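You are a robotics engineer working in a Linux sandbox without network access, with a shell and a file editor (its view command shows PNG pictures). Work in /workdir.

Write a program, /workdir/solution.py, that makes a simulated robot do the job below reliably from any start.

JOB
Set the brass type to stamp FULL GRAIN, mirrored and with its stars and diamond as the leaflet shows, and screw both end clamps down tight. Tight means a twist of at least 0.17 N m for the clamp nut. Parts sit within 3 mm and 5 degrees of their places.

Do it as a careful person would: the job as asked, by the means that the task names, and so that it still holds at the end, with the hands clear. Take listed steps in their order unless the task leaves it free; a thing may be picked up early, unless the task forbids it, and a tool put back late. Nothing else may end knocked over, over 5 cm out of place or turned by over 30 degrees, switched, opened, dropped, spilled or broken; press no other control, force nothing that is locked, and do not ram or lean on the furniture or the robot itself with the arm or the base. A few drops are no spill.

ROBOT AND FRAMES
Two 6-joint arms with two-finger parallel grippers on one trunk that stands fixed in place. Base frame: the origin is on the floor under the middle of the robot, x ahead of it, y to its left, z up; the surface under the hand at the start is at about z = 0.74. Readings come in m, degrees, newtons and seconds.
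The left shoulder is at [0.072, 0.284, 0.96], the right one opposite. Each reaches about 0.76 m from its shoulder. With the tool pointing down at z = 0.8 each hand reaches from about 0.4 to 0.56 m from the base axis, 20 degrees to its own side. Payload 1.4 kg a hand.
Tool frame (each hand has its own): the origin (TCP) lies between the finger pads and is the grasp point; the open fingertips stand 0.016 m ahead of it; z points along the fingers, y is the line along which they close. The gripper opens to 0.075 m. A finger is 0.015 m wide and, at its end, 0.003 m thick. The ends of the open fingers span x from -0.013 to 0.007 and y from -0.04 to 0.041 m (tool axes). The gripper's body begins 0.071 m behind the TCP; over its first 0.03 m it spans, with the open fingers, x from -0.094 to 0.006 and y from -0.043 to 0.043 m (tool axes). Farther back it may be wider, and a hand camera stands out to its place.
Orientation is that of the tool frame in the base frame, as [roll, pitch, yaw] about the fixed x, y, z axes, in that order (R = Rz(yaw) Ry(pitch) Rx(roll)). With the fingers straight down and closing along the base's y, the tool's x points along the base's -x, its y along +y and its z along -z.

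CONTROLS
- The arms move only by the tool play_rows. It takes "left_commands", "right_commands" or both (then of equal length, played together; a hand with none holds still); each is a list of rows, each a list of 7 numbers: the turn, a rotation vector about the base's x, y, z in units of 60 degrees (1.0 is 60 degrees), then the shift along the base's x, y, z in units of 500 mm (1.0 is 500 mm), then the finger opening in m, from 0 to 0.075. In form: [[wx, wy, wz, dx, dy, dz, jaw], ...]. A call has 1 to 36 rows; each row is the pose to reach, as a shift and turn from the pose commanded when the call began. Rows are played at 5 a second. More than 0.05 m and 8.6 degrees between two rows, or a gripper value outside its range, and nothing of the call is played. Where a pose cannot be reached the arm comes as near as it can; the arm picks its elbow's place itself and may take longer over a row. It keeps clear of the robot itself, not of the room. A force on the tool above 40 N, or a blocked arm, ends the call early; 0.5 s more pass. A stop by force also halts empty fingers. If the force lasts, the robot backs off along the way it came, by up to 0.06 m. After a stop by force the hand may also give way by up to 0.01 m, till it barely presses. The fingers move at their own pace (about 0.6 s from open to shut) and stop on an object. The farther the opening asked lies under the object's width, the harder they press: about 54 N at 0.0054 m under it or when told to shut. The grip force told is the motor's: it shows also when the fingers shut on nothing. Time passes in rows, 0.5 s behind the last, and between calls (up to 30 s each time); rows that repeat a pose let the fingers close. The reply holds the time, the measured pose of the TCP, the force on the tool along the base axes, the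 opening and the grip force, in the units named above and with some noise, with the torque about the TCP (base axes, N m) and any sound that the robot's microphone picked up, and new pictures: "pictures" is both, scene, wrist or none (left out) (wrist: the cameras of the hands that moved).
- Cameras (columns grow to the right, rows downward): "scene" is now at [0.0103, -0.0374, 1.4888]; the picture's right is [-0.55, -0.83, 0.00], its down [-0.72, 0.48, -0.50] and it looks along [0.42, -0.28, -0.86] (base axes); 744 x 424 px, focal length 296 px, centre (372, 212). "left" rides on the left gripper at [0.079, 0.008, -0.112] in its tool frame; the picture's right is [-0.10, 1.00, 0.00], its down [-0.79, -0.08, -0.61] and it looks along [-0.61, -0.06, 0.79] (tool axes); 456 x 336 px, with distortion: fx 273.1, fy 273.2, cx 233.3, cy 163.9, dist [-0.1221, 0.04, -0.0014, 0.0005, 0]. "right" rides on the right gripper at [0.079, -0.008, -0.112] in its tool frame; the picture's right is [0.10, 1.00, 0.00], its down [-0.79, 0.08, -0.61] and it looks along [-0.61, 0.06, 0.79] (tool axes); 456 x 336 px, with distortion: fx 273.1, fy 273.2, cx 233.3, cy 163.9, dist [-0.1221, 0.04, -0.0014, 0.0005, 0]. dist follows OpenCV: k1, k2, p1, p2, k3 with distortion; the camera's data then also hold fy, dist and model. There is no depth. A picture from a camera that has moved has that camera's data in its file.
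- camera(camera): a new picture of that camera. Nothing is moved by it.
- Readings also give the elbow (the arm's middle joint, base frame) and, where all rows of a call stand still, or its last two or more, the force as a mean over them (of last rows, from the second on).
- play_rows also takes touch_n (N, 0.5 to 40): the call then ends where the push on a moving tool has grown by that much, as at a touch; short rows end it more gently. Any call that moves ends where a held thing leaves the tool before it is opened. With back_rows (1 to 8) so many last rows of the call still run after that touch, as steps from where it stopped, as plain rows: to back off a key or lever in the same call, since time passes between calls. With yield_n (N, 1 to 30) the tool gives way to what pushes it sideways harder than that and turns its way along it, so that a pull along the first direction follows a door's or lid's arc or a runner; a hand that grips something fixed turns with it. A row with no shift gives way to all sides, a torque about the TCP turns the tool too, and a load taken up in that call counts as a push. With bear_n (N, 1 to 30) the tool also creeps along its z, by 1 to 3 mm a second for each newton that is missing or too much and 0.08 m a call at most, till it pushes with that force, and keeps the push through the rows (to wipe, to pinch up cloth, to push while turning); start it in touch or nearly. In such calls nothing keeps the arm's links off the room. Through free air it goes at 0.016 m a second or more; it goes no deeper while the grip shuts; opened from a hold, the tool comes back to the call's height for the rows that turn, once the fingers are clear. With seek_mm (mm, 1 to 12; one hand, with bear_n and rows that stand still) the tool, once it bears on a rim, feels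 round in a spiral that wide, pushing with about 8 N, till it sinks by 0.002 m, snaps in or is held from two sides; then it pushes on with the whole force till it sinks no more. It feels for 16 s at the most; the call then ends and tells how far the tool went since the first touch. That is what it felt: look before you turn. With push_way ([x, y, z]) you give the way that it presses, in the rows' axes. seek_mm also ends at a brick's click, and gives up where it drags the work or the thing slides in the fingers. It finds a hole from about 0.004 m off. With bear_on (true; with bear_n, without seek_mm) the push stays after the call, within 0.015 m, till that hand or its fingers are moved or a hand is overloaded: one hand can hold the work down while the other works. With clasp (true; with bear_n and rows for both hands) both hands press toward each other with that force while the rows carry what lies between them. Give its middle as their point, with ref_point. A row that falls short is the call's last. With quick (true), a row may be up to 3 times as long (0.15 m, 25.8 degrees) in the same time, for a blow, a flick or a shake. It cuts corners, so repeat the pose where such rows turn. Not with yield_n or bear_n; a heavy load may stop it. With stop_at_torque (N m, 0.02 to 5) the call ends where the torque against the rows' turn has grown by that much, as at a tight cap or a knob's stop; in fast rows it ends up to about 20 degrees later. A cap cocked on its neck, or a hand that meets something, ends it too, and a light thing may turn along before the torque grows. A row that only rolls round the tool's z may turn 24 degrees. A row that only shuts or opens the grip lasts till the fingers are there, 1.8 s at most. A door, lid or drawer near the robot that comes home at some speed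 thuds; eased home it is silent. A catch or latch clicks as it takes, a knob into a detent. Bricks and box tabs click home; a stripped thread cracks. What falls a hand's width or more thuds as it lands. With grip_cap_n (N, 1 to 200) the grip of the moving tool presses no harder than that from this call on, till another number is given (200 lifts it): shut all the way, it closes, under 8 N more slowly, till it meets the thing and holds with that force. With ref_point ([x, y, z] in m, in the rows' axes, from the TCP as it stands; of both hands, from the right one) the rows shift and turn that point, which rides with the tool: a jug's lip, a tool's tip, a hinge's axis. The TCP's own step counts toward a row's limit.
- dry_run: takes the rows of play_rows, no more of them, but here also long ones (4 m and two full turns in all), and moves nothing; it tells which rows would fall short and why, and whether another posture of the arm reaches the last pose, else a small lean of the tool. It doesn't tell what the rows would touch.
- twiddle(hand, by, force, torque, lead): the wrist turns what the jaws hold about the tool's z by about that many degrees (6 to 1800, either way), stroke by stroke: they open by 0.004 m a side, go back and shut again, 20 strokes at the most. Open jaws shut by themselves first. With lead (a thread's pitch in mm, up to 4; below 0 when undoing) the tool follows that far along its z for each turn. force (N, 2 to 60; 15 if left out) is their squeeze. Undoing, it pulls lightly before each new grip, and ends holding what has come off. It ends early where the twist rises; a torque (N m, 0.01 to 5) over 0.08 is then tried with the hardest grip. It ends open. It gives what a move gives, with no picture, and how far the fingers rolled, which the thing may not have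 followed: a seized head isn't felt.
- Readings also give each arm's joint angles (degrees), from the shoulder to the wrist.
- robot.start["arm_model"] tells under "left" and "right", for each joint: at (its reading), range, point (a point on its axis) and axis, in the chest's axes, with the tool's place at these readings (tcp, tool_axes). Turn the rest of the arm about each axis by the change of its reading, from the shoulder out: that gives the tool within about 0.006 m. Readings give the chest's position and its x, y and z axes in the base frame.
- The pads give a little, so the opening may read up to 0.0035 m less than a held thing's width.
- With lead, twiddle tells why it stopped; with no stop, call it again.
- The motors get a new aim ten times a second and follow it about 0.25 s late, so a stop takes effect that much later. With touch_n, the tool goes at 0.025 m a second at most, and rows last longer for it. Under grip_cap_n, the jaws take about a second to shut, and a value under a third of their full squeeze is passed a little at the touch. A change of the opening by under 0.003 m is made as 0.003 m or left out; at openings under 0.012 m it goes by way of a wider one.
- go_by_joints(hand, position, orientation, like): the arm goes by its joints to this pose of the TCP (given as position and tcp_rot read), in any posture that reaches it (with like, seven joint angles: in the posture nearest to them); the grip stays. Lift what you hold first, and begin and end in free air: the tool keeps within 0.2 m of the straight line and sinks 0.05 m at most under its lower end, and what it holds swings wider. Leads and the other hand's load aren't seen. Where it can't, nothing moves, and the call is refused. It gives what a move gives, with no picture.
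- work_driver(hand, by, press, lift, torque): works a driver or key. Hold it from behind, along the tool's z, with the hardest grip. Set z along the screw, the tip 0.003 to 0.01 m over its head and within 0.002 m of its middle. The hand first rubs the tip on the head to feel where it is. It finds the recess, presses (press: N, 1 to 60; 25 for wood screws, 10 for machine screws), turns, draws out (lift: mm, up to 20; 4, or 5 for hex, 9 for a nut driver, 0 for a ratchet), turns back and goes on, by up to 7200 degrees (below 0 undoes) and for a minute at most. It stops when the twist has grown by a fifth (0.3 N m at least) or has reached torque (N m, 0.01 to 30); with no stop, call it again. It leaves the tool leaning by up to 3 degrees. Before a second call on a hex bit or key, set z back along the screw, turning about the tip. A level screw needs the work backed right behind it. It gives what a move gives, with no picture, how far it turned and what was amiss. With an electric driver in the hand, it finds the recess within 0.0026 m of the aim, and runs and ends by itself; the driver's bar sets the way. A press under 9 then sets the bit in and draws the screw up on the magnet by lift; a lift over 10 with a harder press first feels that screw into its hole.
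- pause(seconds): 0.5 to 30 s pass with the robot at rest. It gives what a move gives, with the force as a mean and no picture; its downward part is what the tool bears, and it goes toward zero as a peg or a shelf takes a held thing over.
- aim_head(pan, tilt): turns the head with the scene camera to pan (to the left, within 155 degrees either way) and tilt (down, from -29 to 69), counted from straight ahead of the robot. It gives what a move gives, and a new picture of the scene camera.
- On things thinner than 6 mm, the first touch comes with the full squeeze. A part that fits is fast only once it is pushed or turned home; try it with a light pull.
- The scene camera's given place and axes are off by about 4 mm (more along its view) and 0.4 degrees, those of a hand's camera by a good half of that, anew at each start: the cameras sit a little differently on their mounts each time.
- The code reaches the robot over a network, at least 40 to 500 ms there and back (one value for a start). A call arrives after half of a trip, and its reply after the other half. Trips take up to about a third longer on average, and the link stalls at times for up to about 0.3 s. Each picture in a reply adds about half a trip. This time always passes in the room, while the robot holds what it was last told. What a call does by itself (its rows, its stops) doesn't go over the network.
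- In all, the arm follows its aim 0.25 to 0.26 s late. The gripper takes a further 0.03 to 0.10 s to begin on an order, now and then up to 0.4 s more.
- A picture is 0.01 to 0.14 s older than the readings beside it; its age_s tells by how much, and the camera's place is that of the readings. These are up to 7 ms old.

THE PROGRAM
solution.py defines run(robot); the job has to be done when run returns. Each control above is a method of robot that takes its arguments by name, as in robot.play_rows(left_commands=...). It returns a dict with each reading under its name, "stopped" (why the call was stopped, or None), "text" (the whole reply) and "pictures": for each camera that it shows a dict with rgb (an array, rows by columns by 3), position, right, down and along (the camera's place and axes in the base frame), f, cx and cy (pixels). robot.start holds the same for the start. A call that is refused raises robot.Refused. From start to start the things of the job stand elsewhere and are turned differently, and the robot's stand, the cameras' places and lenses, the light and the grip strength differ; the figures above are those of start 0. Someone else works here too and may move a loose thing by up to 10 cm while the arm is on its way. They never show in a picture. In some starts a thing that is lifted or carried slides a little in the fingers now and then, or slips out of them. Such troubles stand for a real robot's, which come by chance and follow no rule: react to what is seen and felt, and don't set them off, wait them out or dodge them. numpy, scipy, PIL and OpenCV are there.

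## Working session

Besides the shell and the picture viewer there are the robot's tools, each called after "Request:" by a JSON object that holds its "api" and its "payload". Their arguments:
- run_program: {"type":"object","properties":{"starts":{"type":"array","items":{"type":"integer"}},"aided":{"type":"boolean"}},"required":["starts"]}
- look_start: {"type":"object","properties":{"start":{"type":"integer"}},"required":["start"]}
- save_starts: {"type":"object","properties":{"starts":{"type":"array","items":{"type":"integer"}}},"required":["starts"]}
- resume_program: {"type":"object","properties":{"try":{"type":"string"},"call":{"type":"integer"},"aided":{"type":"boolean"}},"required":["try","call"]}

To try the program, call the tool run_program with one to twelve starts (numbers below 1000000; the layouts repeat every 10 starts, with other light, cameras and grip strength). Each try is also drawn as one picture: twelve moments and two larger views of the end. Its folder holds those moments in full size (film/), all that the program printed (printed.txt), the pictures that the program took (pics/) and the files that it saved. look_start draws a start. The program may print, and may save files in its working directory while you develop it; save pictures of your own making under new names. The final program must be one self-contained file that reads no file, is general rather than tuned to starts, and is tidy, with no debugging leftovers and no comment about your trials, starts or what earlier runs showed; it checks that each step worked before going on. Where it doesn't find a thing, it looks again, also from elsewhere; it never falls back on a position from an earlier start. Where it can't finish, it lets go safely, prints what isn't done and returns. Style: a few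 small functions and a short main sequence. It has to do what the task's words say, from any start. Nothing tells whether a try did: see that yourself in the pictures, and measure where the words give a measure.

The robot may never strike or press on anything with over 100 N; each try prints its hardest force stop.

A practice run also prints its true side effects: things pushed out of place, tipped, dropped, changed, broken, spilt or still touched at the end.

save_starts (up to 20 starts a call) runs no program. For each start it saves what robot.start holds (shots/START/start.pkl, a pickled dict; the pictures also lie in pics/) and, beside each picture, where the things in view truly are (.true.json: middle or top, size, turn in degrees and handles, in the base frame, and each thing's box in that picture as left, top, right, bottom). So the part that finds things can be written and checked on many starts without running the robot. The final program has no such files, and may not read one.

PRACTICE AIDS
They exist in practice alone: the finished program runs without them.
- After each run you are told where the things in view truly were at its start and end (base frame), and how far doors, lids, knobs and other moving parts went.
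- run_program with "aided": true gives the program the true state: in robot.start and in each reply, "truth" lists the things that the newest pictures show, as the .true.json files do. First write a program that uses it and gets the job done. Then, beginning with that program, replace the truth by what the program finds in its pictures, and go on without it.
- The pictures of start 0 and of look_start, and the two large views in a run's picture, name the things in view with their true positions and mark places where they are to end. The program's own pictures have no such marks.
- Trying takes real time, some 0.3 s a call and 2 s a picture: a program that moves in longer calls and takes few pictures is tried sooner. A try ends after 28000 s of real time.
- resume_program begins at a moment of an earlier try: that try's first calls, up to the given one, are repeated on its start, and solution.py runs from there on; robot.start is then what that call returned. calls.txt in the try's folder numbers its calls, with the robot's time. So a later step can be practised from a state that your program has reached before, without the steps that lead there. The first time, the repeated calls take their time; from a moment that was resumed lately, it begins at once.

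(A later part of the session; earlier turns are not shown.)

```bash
cd /workdir && cat src/d_arm.py src/e_find.py src/f_bench.py src/f_fallen.py
```

```text
# ---------------------------------------------------------------- arms

SLACK = [.5, .5, .4, .12, .12, .12]  # What the error model leaves over at one pose.


def read_pose(reply, side):
    m = shift(*np.multiply(reply[side + '_position'], 1000))
    m[:3, :3] = Rotation.from_euler('xyz', reply[side + '_tcp_rot'], degrees=True).as_matrix()
    return m


def camera_pose(picture):
    m = shift(*np.multiply(picture['position'], 1000))
    m[:3, :3] = Rotation.from_matrix(np.c_[picture['right'], picture['down'], picture['along']]).as_matrix()
    return m


class ArmModel:
    """Tells where an arm's tool and camera truly are, given what its motors read."""

    def __init__(self, belief, side):
        self.belief, self.side, sign = belief, side, 1 if side == 'left' else -1
        self.root = shift(60, 300 * sign, 960)
        self.nominal_mount = shift(79.5, 7.8 * sign, -111.7) @ spin(2, 90 + 5.6 * sign) @ spin(0, -37.7)
        self.root_slots = belief.add([6, 6, 6, .6, .6, .6], [0, 0, 0, 0, -.75, 0])
        self.joint_slots = belief.add([2, 2, 2, 2.5, 3, 4])
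        self.sag_slots = belief.add([0, .15, .2, .3, .5, 0], [0, 0, 0, .5, .8, 0])
        self.tool_slots = belief.add([.7, .7, .7, .3, .3, .3])
        self.slack_slots = belief.add(SLACK)
        self.mount_slots = belief.add([2.2, 1.8, 2.5, .25, .25, .25])
        self.slots = np.arange(self.root_slots[0], self.mount_slots[-1] + 1)
        self.usual = belief.x[self.slots], np.sqrt(belief.cov[self.slots, self.slots])

    def forget(self):
        """Drops what has been learnt about the joints."""
        mean, sigma = self.usual
        self.belief.forget(self.slots[:-6], 0, sigma[:-6])
        self.belief.x[self.slots[:-6]] = mean[:-6]

    def loads(self, q):
        """The torques of the arm's own weight on its joints."""
        frames = chain(self.root, q)
        spots = [frame[..., :3, 3] for frame in frames]
        masses = [(1.3, (spots[1] + spots[2]) / 2), (1.0, (spots[2] + spots[3]) / 2), (.7, spots[4]),
                  (.8, (frames[6] @ shift(-40, 0, -80))[..., :3, 3])]
        torques = np.zeros_like(q)
        for k in range(1, 5):
            moment = sum(np.cross(at - spots[k], (0, 0, -.0098 * mass)) for mass, at in masses[k - 1:])
            torques[..., k] = (moment * frames[k][..., :3, AXES[k]]).sum(-1)
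        return torques

    def truth(self, reading):
        """The true pose of the tool at this reading, as a function of the estimates."""
        q = joints(self.root, reading)
        loads = self.loads(q)

        def tool(x):
            bent = q + x[self.joint_slots] + x[self.sag_slots] * loads
            end = chain(nudged(self.root, x[self.root_slots]), bent)[-1] @ nudged(np.eye(4), x[self.tool_slots])
            return nudged(end, x[self.slack_slots])
        return tool

    def angles(self, tool):
        """What the joints read when the tool truly is at one or many poses."""
        x = self.belief.x
        bent = joints(nudged(self.root, x[self.root_slots]), tool @ inv(nudged(np.eye(4), x[self.tool_slots])))
        q = bent - x[self.joint_slots]
        return q - x[self.sag_slots] * self.loads(q)

    def reading_for(self, tool):
        reading = chain(self.root, self.angles(tool))[-1]
        return reading @ inv(self.truth(reading)(self.belief.x)) @ tool

    def mount(self, x):
        return nudged(self.nominal_mount, x[self.mount_slots])

    def view(self, picture, reading, opening):
        """The picture of the hand's camera, with the gripper masked out."""
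        tool = self.truth(reading)
        view = View(self.belief, picture, lambda x: tool(x) @ self.mount(x), self.slots, self)
        view.free[view.cover([(fingers(opening), inv(self.mount(self.belief.x)))], 3)] = 0
        view.free[240:] = 0
        return view
# ---------------------------------------------------------------- finding things

def locate(view, thing, others, needed=.52):
    """Fits a thing to the picture and updates the belief. Tells whether it is there, or None if it is hidden."""
    belief, slots = thing.belief, np.r_[view.slots, thing.slots]
    before = belief.x.copy()
    for _ in range(3):
        prior, gain = belief.spread(lambda x: view.relative(thing, x), slots)
        found = fit(view, thing.shape, view.relative(thing, belief.x), prior, view.bodies(others, thing))
        if found is None or found.share < needed:
            belief.x = before
            return found and False
        *_, change, cov = found
        belief.x = belief.x + gain @ change
        if norm(change) < 6:
            break
    belief.cov = belief.cov - gain @ (prior - cov) @ gain.T
    return True


def paint(view, shape, place):
    """The features that a shape at this pose would show, and the pixel at which that patch begins."""
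    solids = sorted(zip((apply(place, solid) for solid in shape.solids), shape.stuff), key=lambda s: -norm(s[0].mean(0)))
    outlines = [(cv2.convexHull(np.float32(view.pixels(points)))[:, 0], stuff) for points, stuff in solids]
    outlines += [(view.pixels(apply(place, np.c_[outline, np.full(len(outline), z)])), stuff)
                 for outline, z, stuff, _ in shape.marks if place[:3, 2] @ place[:3, 3] + z < 0]
    corners = np.clip(np.vstack([outline for outline, _ in outlines]), -200, 900)
    low = np.floor(corners.min(0)) - 2
    size = np.int32(corners.max(0) - low + 4)[::-1]
    stuffs = np.zeros(size * 2, np.uint8)
    for outline, stuff in outlines:
        fill(stuffs, (outline - low) * 2 + .5, int(stuff))
    return cv2.GaussianBlur(LOOKS[stuffs], (0, 0), 2)[::2, ::2], low


def best_guesses(view, features, guesses, reach):
    """Slides each guess (name, pose on the table) to where it looks most like the picture; best first."""
    rated, pad, back = [], 300, inv(view.eye(view.belief.x))
    features = cv2.copyMakeBorder(features, pad, pad + 400, pad, pad + 400, cv2.BORDER_CONSTANT)
    for name, place in guesses:
        patch, low = paint(view, SHAPES[name], back @ place)
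        u, v = np.int32(low) + pad - reach
        window = features[v:v + len(patch) + 2 * reach, u:u + patch.shape[1] + 2 * reach]
        match = cv2.matchTemplate(window, patch, cv2.TM_CCORR) - np.square(patch).sum() / 2
        _, score, _, offset = cv2.minMaxLoc(match)
        rated.append((score, name, place, np.subtract(offset, reach)))
    for score, name, place, offset in sorted(rated, key=lambda guess: -guess[0]):
        middle = apply(place, SHAPES[name].middle)
        moved = view.ground(view.pixels(apply(back, middle[None])) + offset, middle[2] - TABLE_Z)[0]
        yield score, name, shift(*(moved - middle)) @ place


def blobs(view, features):
    """Patches that are warmer or cooler than the table: place, whether warm, and size in pixels."""
    eye = view.eye(view.belief.x)[:3, 3]
    for warm, mask in (True, features[..., 0] < -.8), (False, features[..., 0] > .45):
        _, _, stats, middles = cv2.connectedComponentsWithStats(cv2.morphologyEx(np.uint8(mask), cv2.MORPH_OPEN, np.ones((3, 3))))
        for (*_, width, height, area), point in zip(stats[1:], view.ground(middles, 15)[1:]):
            if 80 < area * (norm(point - eye) / view.focal[0]) ** 2 < 5000:
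                yield point, warm, max(width, height)

# ---------------------------------------------------------------- the table

class Relief:
    """How high the things stand at each spot of the table, all widened by a margin."""

    def __init__(self, things, margin, floor=0):
        self.height = np.full((3600, 2400), floor, np.uint8)
        for points in sorted((apply(thing.at(), solid) for thing in things if not thing.arm for solid in thing.shape.solids),
                             key=lambda points: points[:, 2].max()):
            top = int(np.clip(round(points[:, 2].max() - TABLE_Z), floor, 255))
            fill(self.height, cv2.convexHull(np.float32(self.cells(points))), top, 2 * margin)

    @staticmethod
    def cells(points):
        return (points[..., :2] + (200, 900)) * 2

    def room(self, poses, points):
        """For each pose of these points, how far they stay above everything."""
        points = apply(poses, points)
        cells = np.clip(self.cells(points) + .5, 0, (2399, 3599)).astype(int)
        return (points[..., 2] - TABLE_Z - self.height[cells[..., 1], cells[..., 0]]).min(-1)


class Bench:
    """The things that have been found, and the spots that are worth a look."""

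    def __init__(self):
        self.belief, self.holder, self.hints, self.patches = Belief(), None, [], []
        self.things = [Thing(self.belief, 'chest', shift(z=TABLE_Z), [0] * 6)]

    def named(self, name):
        return [thing for thing in self.things if thing.name == name]

    def missing(self):
        return {name for name in PARTS if len(self.named(name)) < PARTS.count(name)}

    def lose(self, part):
        """Forgets a part, all but the spot where to look for it."""
        if part in self.things:
            self.things.remove(part)
        self.hints.insert(0, np.r_[(part.arm.tool @ part.at() if part.arm else part.at())[:2, 3], TABLE_Z + 15])

    def inside(self, points):
        """Whether points lie in the work area round the holder."""
        across, away = np.moveaxis(apply(inv(self.holder.at()), points)[..., :2], -1, 0)
        return (abs(across - 80) < 460) & (abs(away - 40) < 360)

    def unexplained(self, view, things):
        """The features of a picture, less those that are due to known things."""
        warm, cool = (view.cover(view.bodies([thing for thing in things if max(LOOKS[thing.shape.stuff, 0] * way) >= 0]), 3)
                      for way in (-1, 1))
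        return view.features * (view.free & ~np.where(view.features[..., 0] < 0, warm, cool))[..., None]

    def overview(self, picture):
        """Finds holder, board and leaflet in a picture of the scene camera, and notes where the parts seem to be."""
        slots, eye = self.belief.add([4, 4, 6, .4, .4, .4]), camera_pose(picture)
        view = View(self.belief, picture, lambda x: nudged(eye, x[slots]), slots)
        view.balance(view.pixels(apply(inv(eye), box(range(250, 650, 20), range(-400, 400, 20), [TABLE_Z]))))
        if not self.holder:
            self.holder = self.find_large(view, 'holder', shift(z=TABLE_Z), (380, 500), range(-420, 421, 140), range(-150, -29, 10))
            self.things.append(Thing(self.belief, 'surroundings', self.holder.at(), [0] * 6))
        for name, *ranges in ('board', (-270, 270), (-80, 40), (-10, 0, 10)), ('leaflet', (-60, 60), (180, 270), range(-10, 11, 5)):
            if not self.named(name):
                self.find_large(view, name, self.holder.at(), *ranges)
        patches = [point for point, _, _ in blobs(view, self.unexplained(view, self.things)) if self.inside(point)]
        self.hints = sorted(patches, key=lambda point: point[1])

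    def doubt_everything(self):
        """Forgets the types of which there seem to be too many, and notes the whole table as worth a look."""
        for thing in [thing for name in TYPES if len(self.named(name)) > PARTS.count(name) for thing in self.named(name)]:
            if not thing.base:
                self.lose(thing)
        spots = box(range(-320, 461, 40), range(-240, 301, 40), [15])
        spots = apply(self.holder.at(), spots[np.argsort(norm(spots - (100, 0, 0), axis=1))])
        self.hints += list(spots[Relief(self.things, 0).room(np.eye(4), spots[:, None]) > 0])

    def find_large(self, view, name, frame, xs, ys, yaws):
        features = self.unexplained(view, self.things)
        if name == 'leaflet':
            features = np.minimum(abs(features), .6)
        guesses = [(name, frame @ shift(x, y) @ spin(2, yaw)) for x, y, yaw in box(xs, ys, yaws)]
        for _, _, place in itertools.islice(best_guesses(view, features - cv2.blur(features, (41, 41)), guesses, 25), 10):
            thing = Thing(self.belief, name, place, [15, 15, .1, .05, .05, 6])
            if locate(view, thing, self.things, .5):
                self.things.append(thing)
                return thing
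        raise Trouble(f'the {name} is not to be seen')

    def visible(self, view, points, skip=None, within=330):
        """Which of these points a picture shows from close by."""
        points = apply(inv(view.eye(self.belief.x)), points)
        clear = cast(view.bodies(self.things, skip), points)[0] > .98
        return clear & view.shows(view.pixels(points)) & (norm(points, axis=1) < within)

    def in_view(self, view, thing):
        """The share of a thing's upper edges that the picture shows."""
        points = apply(thing.at(), thing.shape.at)
        framed = view.shows(view.pixels(apply(inv(view.eye(self.belief.x)), points))).mean()
        return min(framed, self.visible(view, points[points[:, 2] >= np.median(points[:, 2])], thing).mean())

    def observe(self, view):
        """Brings all that is known up to date with a picture of a hand's camera."""
        pixels = np.mgrid[8:450:10, 8:240:10].T.reshape(-1, 2) * 1.0
        bare = np.isinf(cast(view.bodies(self.things), view.rays(pixels))[0]) & self.inside(view.ground(pixels, 0))
        view.balance(pixels[bare] if view.shows(pixels[bare]).sum() > 20 else pixels)
        if not view.arm.calibrated:
            self.holder.seen = locate(view, self.holder, self.things, .72)
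            return
        eye, doubted = view.eye(self.belief.x)[:3, 3], []
        for thing in sorted(self.things, key=lambda thing: (thing.name != 'holder', norm(thing.at()[:3, 3] - eye))):
            thing.seen = None
            if thing.arm is view.arm or thing is self.holder or thing.name == 'board':
                thing.seen = locate(view, thing, self.things)
            elif thing.name in (*TYPES, *PARTS) and not thing.arm and (share := self.in_view(view, thing)) > .5:
                thing.seen = locate(view, thing, self.things)
                clearer = 1.15 * thing.clarity < min(view.clarity(thing.at()[:3, 3]), 1.4)
                if share > .9 and not thing.base and (not thing.seen or clearer):
                    doubted.append(thing)
        self.discover(view, doubted)
        self.update_hints(view)

    def update_hints(self, view):
        """Drops the spots that a picture shows well, and adds the patches in it that nothing explains."""
        self.patches = [(point, warm) for point, warm, _ in blobs(view, self.unexplained(view, self.things))
                        if self.inside(point) and view.clarity(point) > .4]
        unseen = [spot for spot in self.hints if view.clarity(spot) < .9
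                  or not self.visible(view, spot + box((-18, 18), (-18, 18), [15])).all()]
        parts = [apply(thing.at(), thing.shape.middle) for thing in self.things if thing.name in PARTS and not thing.arm]
        self.hints = [point for point, _ in self.patches if far(point, parts)] + [spot for spot in unseen if far(spot, parts)]

    def discover(self, view, doubted):
        """Adds the parts that are new in a picture, and drops doubted ones that are plainly gone."""
        for thing in doubted:
            middle = view.pixels(apply(view.relative(thing, self.belief.x), thing.shape.at))
            if np.mean(sample(view.features, middle)[:, 0] * np.sign(LOOKS[thing.shape.stuff[0], 0])) < .1:
                self.things.remove(thing)
        tried = []
        while True:
            sure = [thing for thing in self.things if thing not in doubted]
            features = self.unexplained(view, sure)
            new = [blob for blob in blobs(view, features) if self.inside(blob[0])
                   and view.clarity(blob[0]) > .7 and all(norm(blob[0] - old) > 4 for old in tried)]
            if not new:
                return
            for point, warm, size in new:
                tried.append(point)
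                part = self.identify(view, features, point, warm, size, sure)
                if part:
                    same = [thing for thing in doubted if thing in self.things and norm((thing.at() - part.at())[:2, 3]) < 15]
                    if same:
                        vars(same[0]).update(vars(part))
                        doubted.remove(same[0])
                    else:
                        self.things.append(part)
                    break

    def identify(self, view, features, point, warm, size, others):
        """The part that a patch shows, if any."""
        guesses = [(name, shift(*point[:2], TABLE_Z) @ spin(2, yaw)) for name in (TYPES if warm else ('clamp', 'nut'))
                   for yaw in range(0, PERIOD[name], 15)]
        back, fitted = inv(view.eye(self.belief.x)), []
        for _, name, place in itertools.islice(best_guesses(view, features, guesses, size // 3 + 2), 4):
            along = np.kron(np.eye(2), back[:3, :3])
            prior = along @ np.diag(np.square([1.5, 1.5, .7, .3, .3, 7])) @ along.T
            found = fit(view, SHAPES[name], back @ place, prior, view.bodies(others))
            if found and found.share > .58 and (found.sign > 0 or not warm):
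                fitted.append((name, inv(back) @ nudged(back @ place, found.change)))
        for _, name, place in itertools.islice(best_guesses(view, features, fitted, 0), 1):
            turns = name != 'nut'
            part = Thing(self.belief, name, shift(*place[:2, 3], TABLE_Z) @ spin(2, turns * heading(place)), [8, 8, .1, .05, .05, 8 * turns])
            if self.inside(place[:3, 3]) and self.in_view(view, part) > .9 and locate(view, part, others, .7):
                part.seen, part.clarity = True, view.clarity(point)
                return part


# ---------------------------------------------------------------- fallen parts

Sight = namedtuple('Sight', 'view eye tinted bodies')  # A picture as it was understood when it was taken.


def is_warm(name):
    return name in TYPES


def sight(bench, view, warm):
    tint = bench.unexplained(view, bench.things)[..., 0]
    return Sight(view, view.eye(bench.belief.x), np.float32(tint < -.8 if warm else tint > .35), view.bodies(bench.things))


def triangulate(sights, spot):
    """The point near a spot that has the tint in all pictures."""
    points = box(spot[0] + np.arange(-45, 46, 3), spot[1] + np.arange(-45, 46, 3), TABLE_Z + np.arange(4, 70, 3))
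    votes = sum(sample(cv2.GaussianBlur(tinted, (0, 0), 6), view.pixels(apply(inv(eye), points))) for view, eye, tinted, _ in sights)
    return points[votes.argmax()]


def silhouette(seen, shape, middle):
    """Rays round a point, with +1 for those that have the tint and -1 for those that would have it if they met the part."""
    view, eye, tinted, bodies = seen
    centre = apply(inv(eye), middle)
    steps = np.linspace(-1, 1, 30) * (shape.radius + 5)
    rays = (centre + box(steps, steps, [0])) / centre[2]
    depth, stuff = cast(bodies, rays)
    pixels = view.pixels(rays)
    clear = view.shows(pixels) & (depth > centre[2]) & (LOOKS[stuff, 0] * LOOKS[shape.stuff[0], 0] <= 0) & (stuff != UNKNOWN)
    return eye[:3, 3], rays[clear] @ eye[:3, :3].T, 2 * sample(tinted, pixels)[clear] - 1


def fit_silhouettes(sights, shape, middle):
    """The pose in which a shape best covers the tinted pixels of all pictures, and how well, from 0 to 1."""
    outlines, chance = [silhouette(seen, shape, middle) for seen in sights], np.random.default_rng(0)

    def cover(place):
        place = place @ shift(*-shape.middle)
        return sum(marks @ np.isfinite(shape.hits(apply(inv(place), eye), rays @ place[:3, :3]).min(1)) for eye, rays, marks in outlines)
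    places = [pose(middle, turn) for turn in Rotation.random(600, chance).as_rotvec(degrees=True)]
    for step in np.geomspace(3, .25, 10):
        best = sorted(places, key=cover)[-int(4 + 8 * step):]
        places = best + [nudged(best[k % len(best)], chance.normal(size=6) * step * (1, 1, 1, 4, 4, 4)) for k in range(200)]
    place = max(places, key=cover)
    return place @ shift(*-shape.middle), cover(place) / (1 + sum(marks[marks > 0].sum() for *_, marks in outlines))


def agreement(sights, shape, place):
    """How well the edges of a type at this pose, and its sign where that faces a camera, agree with the pictures."""
    total = 4 * (tilt(place) < 150)  # A type seldom comes to rest on its sign.
    for view, eye, _, bodies in sights:
        found = fine_fit(view, shape, inv(eye) @ place, np.diag(np.square([.7, .7, .7, 2, 2, 2])), bodies, np.zeros(6))
        facing = unit(eye[:3, 3] - place[:3, 3]) @ place[:3, 2]
        total += found.sign * np.clip(4 * facing - 1.4, 0, 1) + 20 * found.share
    return total


def fallen_pose(sights, name, spot):
    """The pose of a part that lies anyhow near a spot, and how well it fits."""
    shape = SHAPES[name]
    place, cover = fit_silhouettes(sights, shape, triangulate(sights, spot))
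    if is_warm(name):
        turns = Rotation.create_group('O').as_rotvec(degrees=True)
        place = max((place @ pose(shape.middle, turn) @ shift(*-shape.middle) for turn in turns),
                    key=lambda one: agreement(sights, shape, one))
    if name == 'nut':
        place = place @ spin(2, heading(inv(place) @ spin(1, -90)))
    flat = shape.resting(place)
    flat = shift(*apply(place, shape.middle)[:2]) @ spin(2, heading(place @ inv(flat))) @ flat
    lean = between(place @ shift(*shape.middle), flat @ shift(*shape.middle))
    return cover, flat if norm(lean[:3]) < 3 and norm(lean[3:]) < 13 else place
```

```bash
cd /workdir && cat src/g_move.py src/h_plan.py
```

```text
# ---------------------------------------------------------------- moving

class Arm(ArmModel):
    """Moves one arm; all poses are true poses of its tool."""

    def __init__(self, robot, bench, side):
        super().__init__(bench.belief, side)
        self.robot, self.bench, self.reply, self.jaw, self.held = robot, bench, robot.start, 75, None
        self.home = shift(230, 400 * np.sign(self.root[1, 3]), 990) @ spin(2, 30 * np.sign(self.root[1, 3])) @ DOWN
        self.parked = self.calibrated = False

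    @property
    def reading(self):
        return read_pose(self.reply, self.side)

    @property
    def tool(self):
        return self.truth(self.reading)(self.belief.x)

    @property
    def opening(self):
        return self.reply[self.side + '_opening'] * 1000

    @property
    def twist(self):
        return self.reply[self.side + '_ft_torque'][2]

    def note(self, reply):
        """Takes in the reply to a move, and tells why it was stopped, if it was."""
        before, self.reply, self.parked = self.reading, reply, False
        moved = between(before, self.reading)
        self.belief.forget(self.slack_slots, np.exp(-(norm(moved[:3]) + 3 * norm(moved[3:])) / 30), SLACK)
        if self.held and self.opening < 1.5:
            self.bench.lose(self.held)
            self.held = None
            raise Trouble('the part slipped out of the fingers')
        return reply['stopped']

    def play(self, readings, **options):
        """Goes through these readings, with more of them where they lie too far apart for a row."""
        way = []
        for last, this in zip([self.reading, *readings], readings):
            change = between(last, this)
            rows = int(max(norm(change[:3]) / 48, norm(change[3:]) / 8.4)) + 1
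            way += [nudged(last, change * (k + 1) / rows) for k in range(rows)]
        changes = [between(self.reading, reading) for reading in way[:36]]
        rows = [np.r_[change[3:] / 60, change[:3] / 500, self.jaw / 1000].tolist() for change in changes]
        stopped = self.note(self.robot.play_rows(**{self.side + '_commands': rows}, **options))
        return self.play(way[36:], **options) if way[36:] and not stopped else stopped

    def line(self, tool, step=30.0, **options):
        change = between(self.reading, self.reading_for(tool))
        rows = int(max(norm(change[:3]) / step, norm(change[3:]) / 6)) + 1
        return self.play([nudged(self.reading, change * (k + 1) / rows) for k in range(rows)], **options)

    def settle(self, tool, within=1.2, tries=5):
        """Goes straight to a pose, and ends with a fading shiver that frees the joints from their friction."""
        for _ in range(tries):
            change = between(self.reading, self.reading_for(tool))
            if norm(change[:3]) < within and norm(change[3:]) < within:
                break
            change *= max(.65, 1 - 1.3 / (norm(change) + .1))  # The joints tend to overshoot.
            rows = int(max(norm(change[:3]) / 8, norm(change[3:]) / 4)) + 3
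            way = [nudged(self.reading, change * (1 - np.cos(np.pi * (k + 1) / rows)) / 2) for k in range(rows)]
            shiver = np.outer(np.linspace(1, 0, 11) * (-1) ** np.arange(11), (.12, .6, -.6, .75, .75, .75))
            if self.play([*way, *chain(self.root, joints(self.root, way[-1]) + shiver)[-1]]):
                raise Trouble('the hand was stopped')

    def bear(self, depth):
        """Sinks by up to this depth, till the hand bears down lightly."""
        way = unit(between(self.reading, self.reading_for(shift(z=-10) @ self.tool))[:3])
        if self.play([self.reading] * int(min(depth + 8, 36)), bear_n=3, push_way=way.tolist()):
            raise Trouble('the hand was stopped')

    def follow(self, tools, **options):
        return self.play([self.reading_for(tool) for tool in tools], **options)

    def grip(self, jaw, **options):
        self.jaw = min(jaw, 75)
        self.play([self.reading] * 2, **options)

    def outline(self):
        """Points all over the hand and what it holds."""
        points = hand_points(self.opening, max(self.opening, self.jaw))
        return np.vstack([points, apply(self.held.at(), self.held.shape.corners)]) if self.held else points

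    def route(self, tool):
        """The readings along the lowest clear way, by the joints, from over the hand to over a pose; None if there is none."""
        reliefs, points = (Relief(self.bench.things, margin, 34) for margin in (20, 9, 2)), self.outline()
        for relief, via, height in itertools.product(reliefs, ([], [self.home]), range(0, 250, 10)):
            ends = [shift(z=max(0, TABLE_Z + height - end[2, 3])) @ end for end in (self.tool, tool)]
            corners = self.angles(np.array([ends[0], *via, ends[1]]))
            way = np.vstack([np.linspace(a, b, int(abs(b - a).max() / 2) + 2) for a, b in zip(corners, corners[1:])])
            readings = chain(self.root, way)[-1]
            if leeway(corners).min() > -8 and all(relief.room(self.truth(one)(self.belief.x), points) > 12 for one in readings):
                return readings

    def travel(self, tool):
        """Goes up, over and down."""
        readings = self.route(tool)
        if readings is None:
            raise Trouble('there is no clear way')
        rise = between(self.reading, readings[0])
        lift = [nudged(self.reading, rise * k / 6) for k in range(7)]
        if (norm(rise[:3]) > 5 and self.play(spaced(lift)) or self.play(spaced([self.reading, *readings]))
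                or norm(between(self.tool, tool)[:3]) > 5 and self.line(tool)):
            raise Trouble('the hand was stopped on its way')

    def park(self):
        if not self.parked:
            self.travel(self.home)
            self.parked = True

    def look(self):
        view = self.view(self.robot.camera(camera=self.side)['pictures'][self.side], self.reading, self.opening)
        self.bench.observe(view)
        return view

    def measure_mount(self, picture):
        """Learns where the camera sits from the outline of the fingers."""
        view = self.view(picture, self.reading, self.opening)
        tips = Thing(self.belief, 'fingers', np.eye(4), [0] * 6, fingers(self.opening))
        view.balance(np.mgrid[10:440:10, 10:230:10].T.reshape(-1, 2) * 1.0)
        view.free[60:200, 4:-4], view.free[200:], tips.arm = 1, 0, self
        return locate(view, tips, [], .4)

    def vantages(self, point, distances, sides, rows, face=(0, 0, 1)):
        """Merits and poses, best first, from which the camera has a clear view of a face at a point."""
        tilts, yaws, distance, side, row = np.array(list(itertools.product(
            range(-24, 37, 12), range(0, 360, 15), distances, sides, rows))).T
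        aims = apply(self.nominal_mount, unit(np.c_[side, row, np.ones(len(row))]) * distance[:, None])
        tools = spin(2, yaws) @ spin(1, -tilts) @ DOWN
        tools[:, :3, 3] = point - np.einsum('nij,nj->ni', tools[:, :3, :3], aims)
        q, sights = self.angles(tools), (tools @ self.nominal_mount)[:, :3, 3] - point
        merit = (np.minimum(leeway(q), 15) / 2 + 20 * np.minimum(273 * (sights @ face) / distance ** 2, 1.25) - 6 * abs(side)
                 + 10 * row - abs(q - joints(self.root, self.reading)).max(1) / 25)
        order = np.argsort(-merit)
        order = order[leeway(q[order]) > 3]
        bodies = [(thing.shape, shift(*-point) @ thing.at()) for thing in self.bench.things if thing.shape.radius > 50]
        order = order[cast(bodies, sights[order])[0] > 1][:600]
        order = order[Relief(self.bench.things, 25, 34).room(tools[order], hand_points(75, 75)) > 16]
        return [(merit[k], tools[k]) for k in order]


def spaced(readings):
    """Leaves out the readings that aren't needed to keep the rows short enough."""
    kept = readings[:1]
    for this, following in zip(readings[1:], readings[2:]):
        change = between(kept[-1], following)
        if norm(change[:3]) > 42 or norm(change[3:]) > 7.5:
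            kept.append(this)
    return kept[1:] + readings[-1:]

# ---------------------------------------------------------------- planning grasps

Grasp = namedtuple('Grasp', 'merit arm hold width')  # The hold is the pose of the tool in the frame of the part.
JAW_ROOM = 11  # How much wider than a part the fingers open round it.
UPRIGHT = 8  # A part that leans by more has to be stood up first.
YAWS, PITCHES = box(range(0, 360, 15), range(0, 360, 4), [0]).T[:2]  # All the ways to turn the hand to a part.
TURNS = spin(2, YAWS) @ spin(1, PITCHES) @ DOWN


@functools.cache
def holds(name, way):
    """The holds with the hand turned one way, how well the pads cover the part in each, and its width between them."""
    shape = SHAPES[name]
    frame = shift(*shape.solids[0].mean(0)) @ spin(2, YAWS[way])
    width = round(np.ptp(apply(inv(frame), shape.solids[0])[:, 1]))
    turn, face = spin(1, PITCHES[way]) @ DOWN, box(np.arange(-12.5, 13), [0], np.arange(-14.5, 15))
    offsets, cover = box(np.arange(-14, 22.), [0], np.arange(-22, 6, 1.5)), []
    for side in 1, -1:
        touched = face[shape.distance(apply(frame, face + (0, side * (width / 2 - 1.2), 0))) < 0]
        x, _, z = np.moveaxis(apply(inv(turn), touched) - offsets[:, None], -1, 0)
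        area = ((x < PAD_FRONT - .5) & (z < TIP - .5) & (z > -11) & (x > PAD_BACK + .5 + .92 * (z - TIP))).sum(1)
        cover.append(area / np.clip(.45 * len(touched), 1, 80))
    if name == 'nut' and PITCHES[way] == 0:
        cover.append(2 * (offsets[:, 0] == 0))
    tools = np.tile(frame @ turn, (len(offsets), 1, 1))
    tools[:, :3, 3] = apply(frame @ turn, offsets)
    tips = apply(tools, box((PAD_BACK, PAD_FRONT), (-width / 2 - 4, width / 2 + 4), [TIP]))
    cover = np.min(cover, 0) * (shape.distance(tips.reshape(-1, 3)).reshape(-1, 4).min(1) > 2.5)
    return tools[cover > .4], cover[cover > .4], width


def turn_in_jaws(shape, grasp, opening):
    """The least turn about its middle that makes a part as narrow as the jaws are now; None if none does."""
    middle = shift(*shape.solids[0].mean(0))
    for angle in sorted(range(-75, 76, 3), key=abs):
        turn = middle @ spin(2, angle) @ inv(middle)
        if -1 < np.ptp(apply(inv(grasp.hold) @ turn, shape.solids[0])[:, 1]) - opening < (3 if angle == 0 else 1.6):
            return turn


class Station:
    """A pose at which a part is taken or put, and how well each way to hold it works there."""

    def __init__(self, arms, name, place, reliefs, allowed=True):
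        self.name, self.place, self.reliefs, self.known = name, place, reliefs, {}
        tools = place @ shift(*SHAPES[name].solids[0].mean(0)) @ TURNS @ shift(z=-11)
        usable = (tools[:, 2, 2] < -.58) & (abs(tools[:, 2, 1]) < .6) & allowed
        if tilt(place) > UPRIGHT and name != 'nut':
            usable &= YAWS % 90 == 0
        self.ease = np.full((len(arms), len(TURNS)), -99.0)
        for ease, arm in zip(self.ease, arms):
            least = np.minimum(*(leeway(arm.angles(shift(z=up) @ tools[usable])) for up in (0, 50)))
            ease[usable] = np.where(least > 0, np.minimum(least / 20, .6) - tools[usable, 2, 2] - 1.6 - .1 * arm.parked, -99)

    def room(self, way):
        """What it costs each hold of this way that the hand comes close to things."""
        if way not in self.known:
            tools, _, width = holds(self.name, way)
            tools, points = self.place @ tools, hand_points(width - 1, width + JAW_ROOM)
            cost = np.full(len(tools), -99.0)
            free = np.flatnonzero(self.reliefs[0].room(tools, points[::7]) > 2.5)
            free = free[self.reliefs[0].room(tools[free], points) > 2.5]
            cost[free] = -.3 * (self.reliefs[1].room(tools[free], points) < 3.5)
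            self.known[way] = cost
        return self.known[way]


def best_grasp(arms, one, other, least=-2.0):
    """The best grasp that works at two stations, if it has more than the least merit."""
    bounds = np.minimum(one.ease, other.ease) + 1.1 - .5 * (YAWS % 90 > 0) * (one.name != 'nut')
    found = None
    for k, way in zip(*np.unravel_index(np.argsort(-bounds, None), bounds.shape)):
        if bounds[k, way] < least + .02:
            break
        tools, cover, width = holds(one.name, way)
        merit = bounds[k, way] - 1.1 + np.minimum(cover, .9 + np.minimum(cover, 2) / 10)
        for station in one, other:
            if merit.max(initial=-99) > least:
                merit = merit + station.room(way)
        if merit.max(initial=-99) > least:
            least = merit.max()
            found = Grasp(least, arms[k], tools[merit.argmax()], width)
    return found


def free_spots(bench, others):
    """Spots of the table with room round them, those in front of the holder first."""
    spots = box(range(-200, 301, 25), range(-200, 126, 25), [0])
    spots = apply(bench.holder.at(), spots[np.argsort(norm(spots - (30, -110, 0), axis=1))])
    relief, chosen = Relief(others, 40), []
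    for x, y, _ in spots:
        if relief.room(shift(x, y, TABLE_Z), np.zeros((1, 3))) == 0 and all(norm(spot - (x, y)) > 60 for spot in chosen):
            chosen.append(np.array([x, y]))
    return chosen[:8]


NUT_JAW, SWEEP_STEP = 33, 8


def longest_sweep(bench, arms, nut):
    """The arm that can turn a nut the farthest in one stroke, and the holds along that stroke."""
    sweep = shift(z=28) @ spin(2, -SWEEP_STEP * np.arange(720 // SWEEP_STEP)) @ DOWN
    tools = nut.at() @ sweep
    tools[:, 2, 3] = TABLE_Z + BASE_TOP + FOOT + 28
    clear = Relief([thing for thing in bench.things if thing is not nut], 1).room(tools, hand_points(24, NUT_JAW)) > 0
    runs = [(arm, sweep[run]) for arm in arms for run, in find_objects(label(clear & (leeway(arm.angles(tools)) > 2))[0])]
    if not runs:
        raise Trouble('no hand can turn the nut')
    return max(runs, key=lambda run: len(run[1]) - 3 * run[0].parked)


def spare_place(bench, arm):
    """A free place on the table where this arm can put what it holds."""
    lying = arm.held.shape.resting(arm.tool @ arm.held.at())
    places = [shift(*spot) @ spin(2, yaw) @ lying for spot in free_spots(bench, bench.things) for yaw in range(0, 360, 30)]
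    ease = leeway(arm.angles(np.array(places) @ inv(arm.held.at())))
    return places[np.argmax(np.minimum(ease, 15))]


def plan(bench, arms, part, goals, allowed=True):
    """The next move of a part, if any: the grasp, where to, and whether that is one of its goals or a spot for a new grasp."""
    others = [thing for thing in bench.things if thing is not part]
    loose, close = ([Relief(others, margin) for margin in margins] for margins in ((2.5, 6), (.6, 2)))
    here, lying = Station(arms, part.name, part.at(), loose), part.shape.resting(part.at())
    ends = [Station(arms, part.name, goal, loose if part.name == 'clamp' else close, allowed) for goal in goals]
    least, choice = -2, None
    for end in ends:
        if grasp := best_grasp(arms, here, end, least):
            least, choice = grasp.merit, (grasp, end.place, True)
    least += .35
    for spot in free_spots(bench, others):
        if least > .7 - .5 * (tilt(lying) > UPRIGHT):
            break
        for yaw in range(0, 360 if tilt(lying) > UPRIGHT else PERIOD[part.name], 15):
            stage = Station(arms, part.name, shift(*spot) @ spin(2, yaw) @ lying, loose)
            first = best_grasp(arms, here, stage, least)
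            for second in filter(None, (first and best_grasp(arms, end, stage, least) for end in ends)):
                if min(first.merit, second.merit) > least:
                    least, choice = min(first.merit, second.merit) + .05, (first, stage.place, False)
    return choice


def plan_righting(bench, arms, part):
    """The next move of a fallen part: it is put down so near to upright, or else to its side, that it tips there."""
    spots = free_spots(bench, [thing for thing in bench.things if thing is not part])[:2]
    for lean in 12, 70, 102:
        if 0 < tilt(part.at()) - lean + 4 < 95:
            leaning = [part.shape.laid((spin(2, side) @ spin(1, lean))[:3, 2]) for side in range(0, 360, 90)]
            goals = [shift(*spot) @ spin(2, yaw) @ one for spot in spots for yaw in range(0, 360, 30) for one in leaning]
            if choice := plan(bench, arms, part, goals):
                return *choice[:2], False
```

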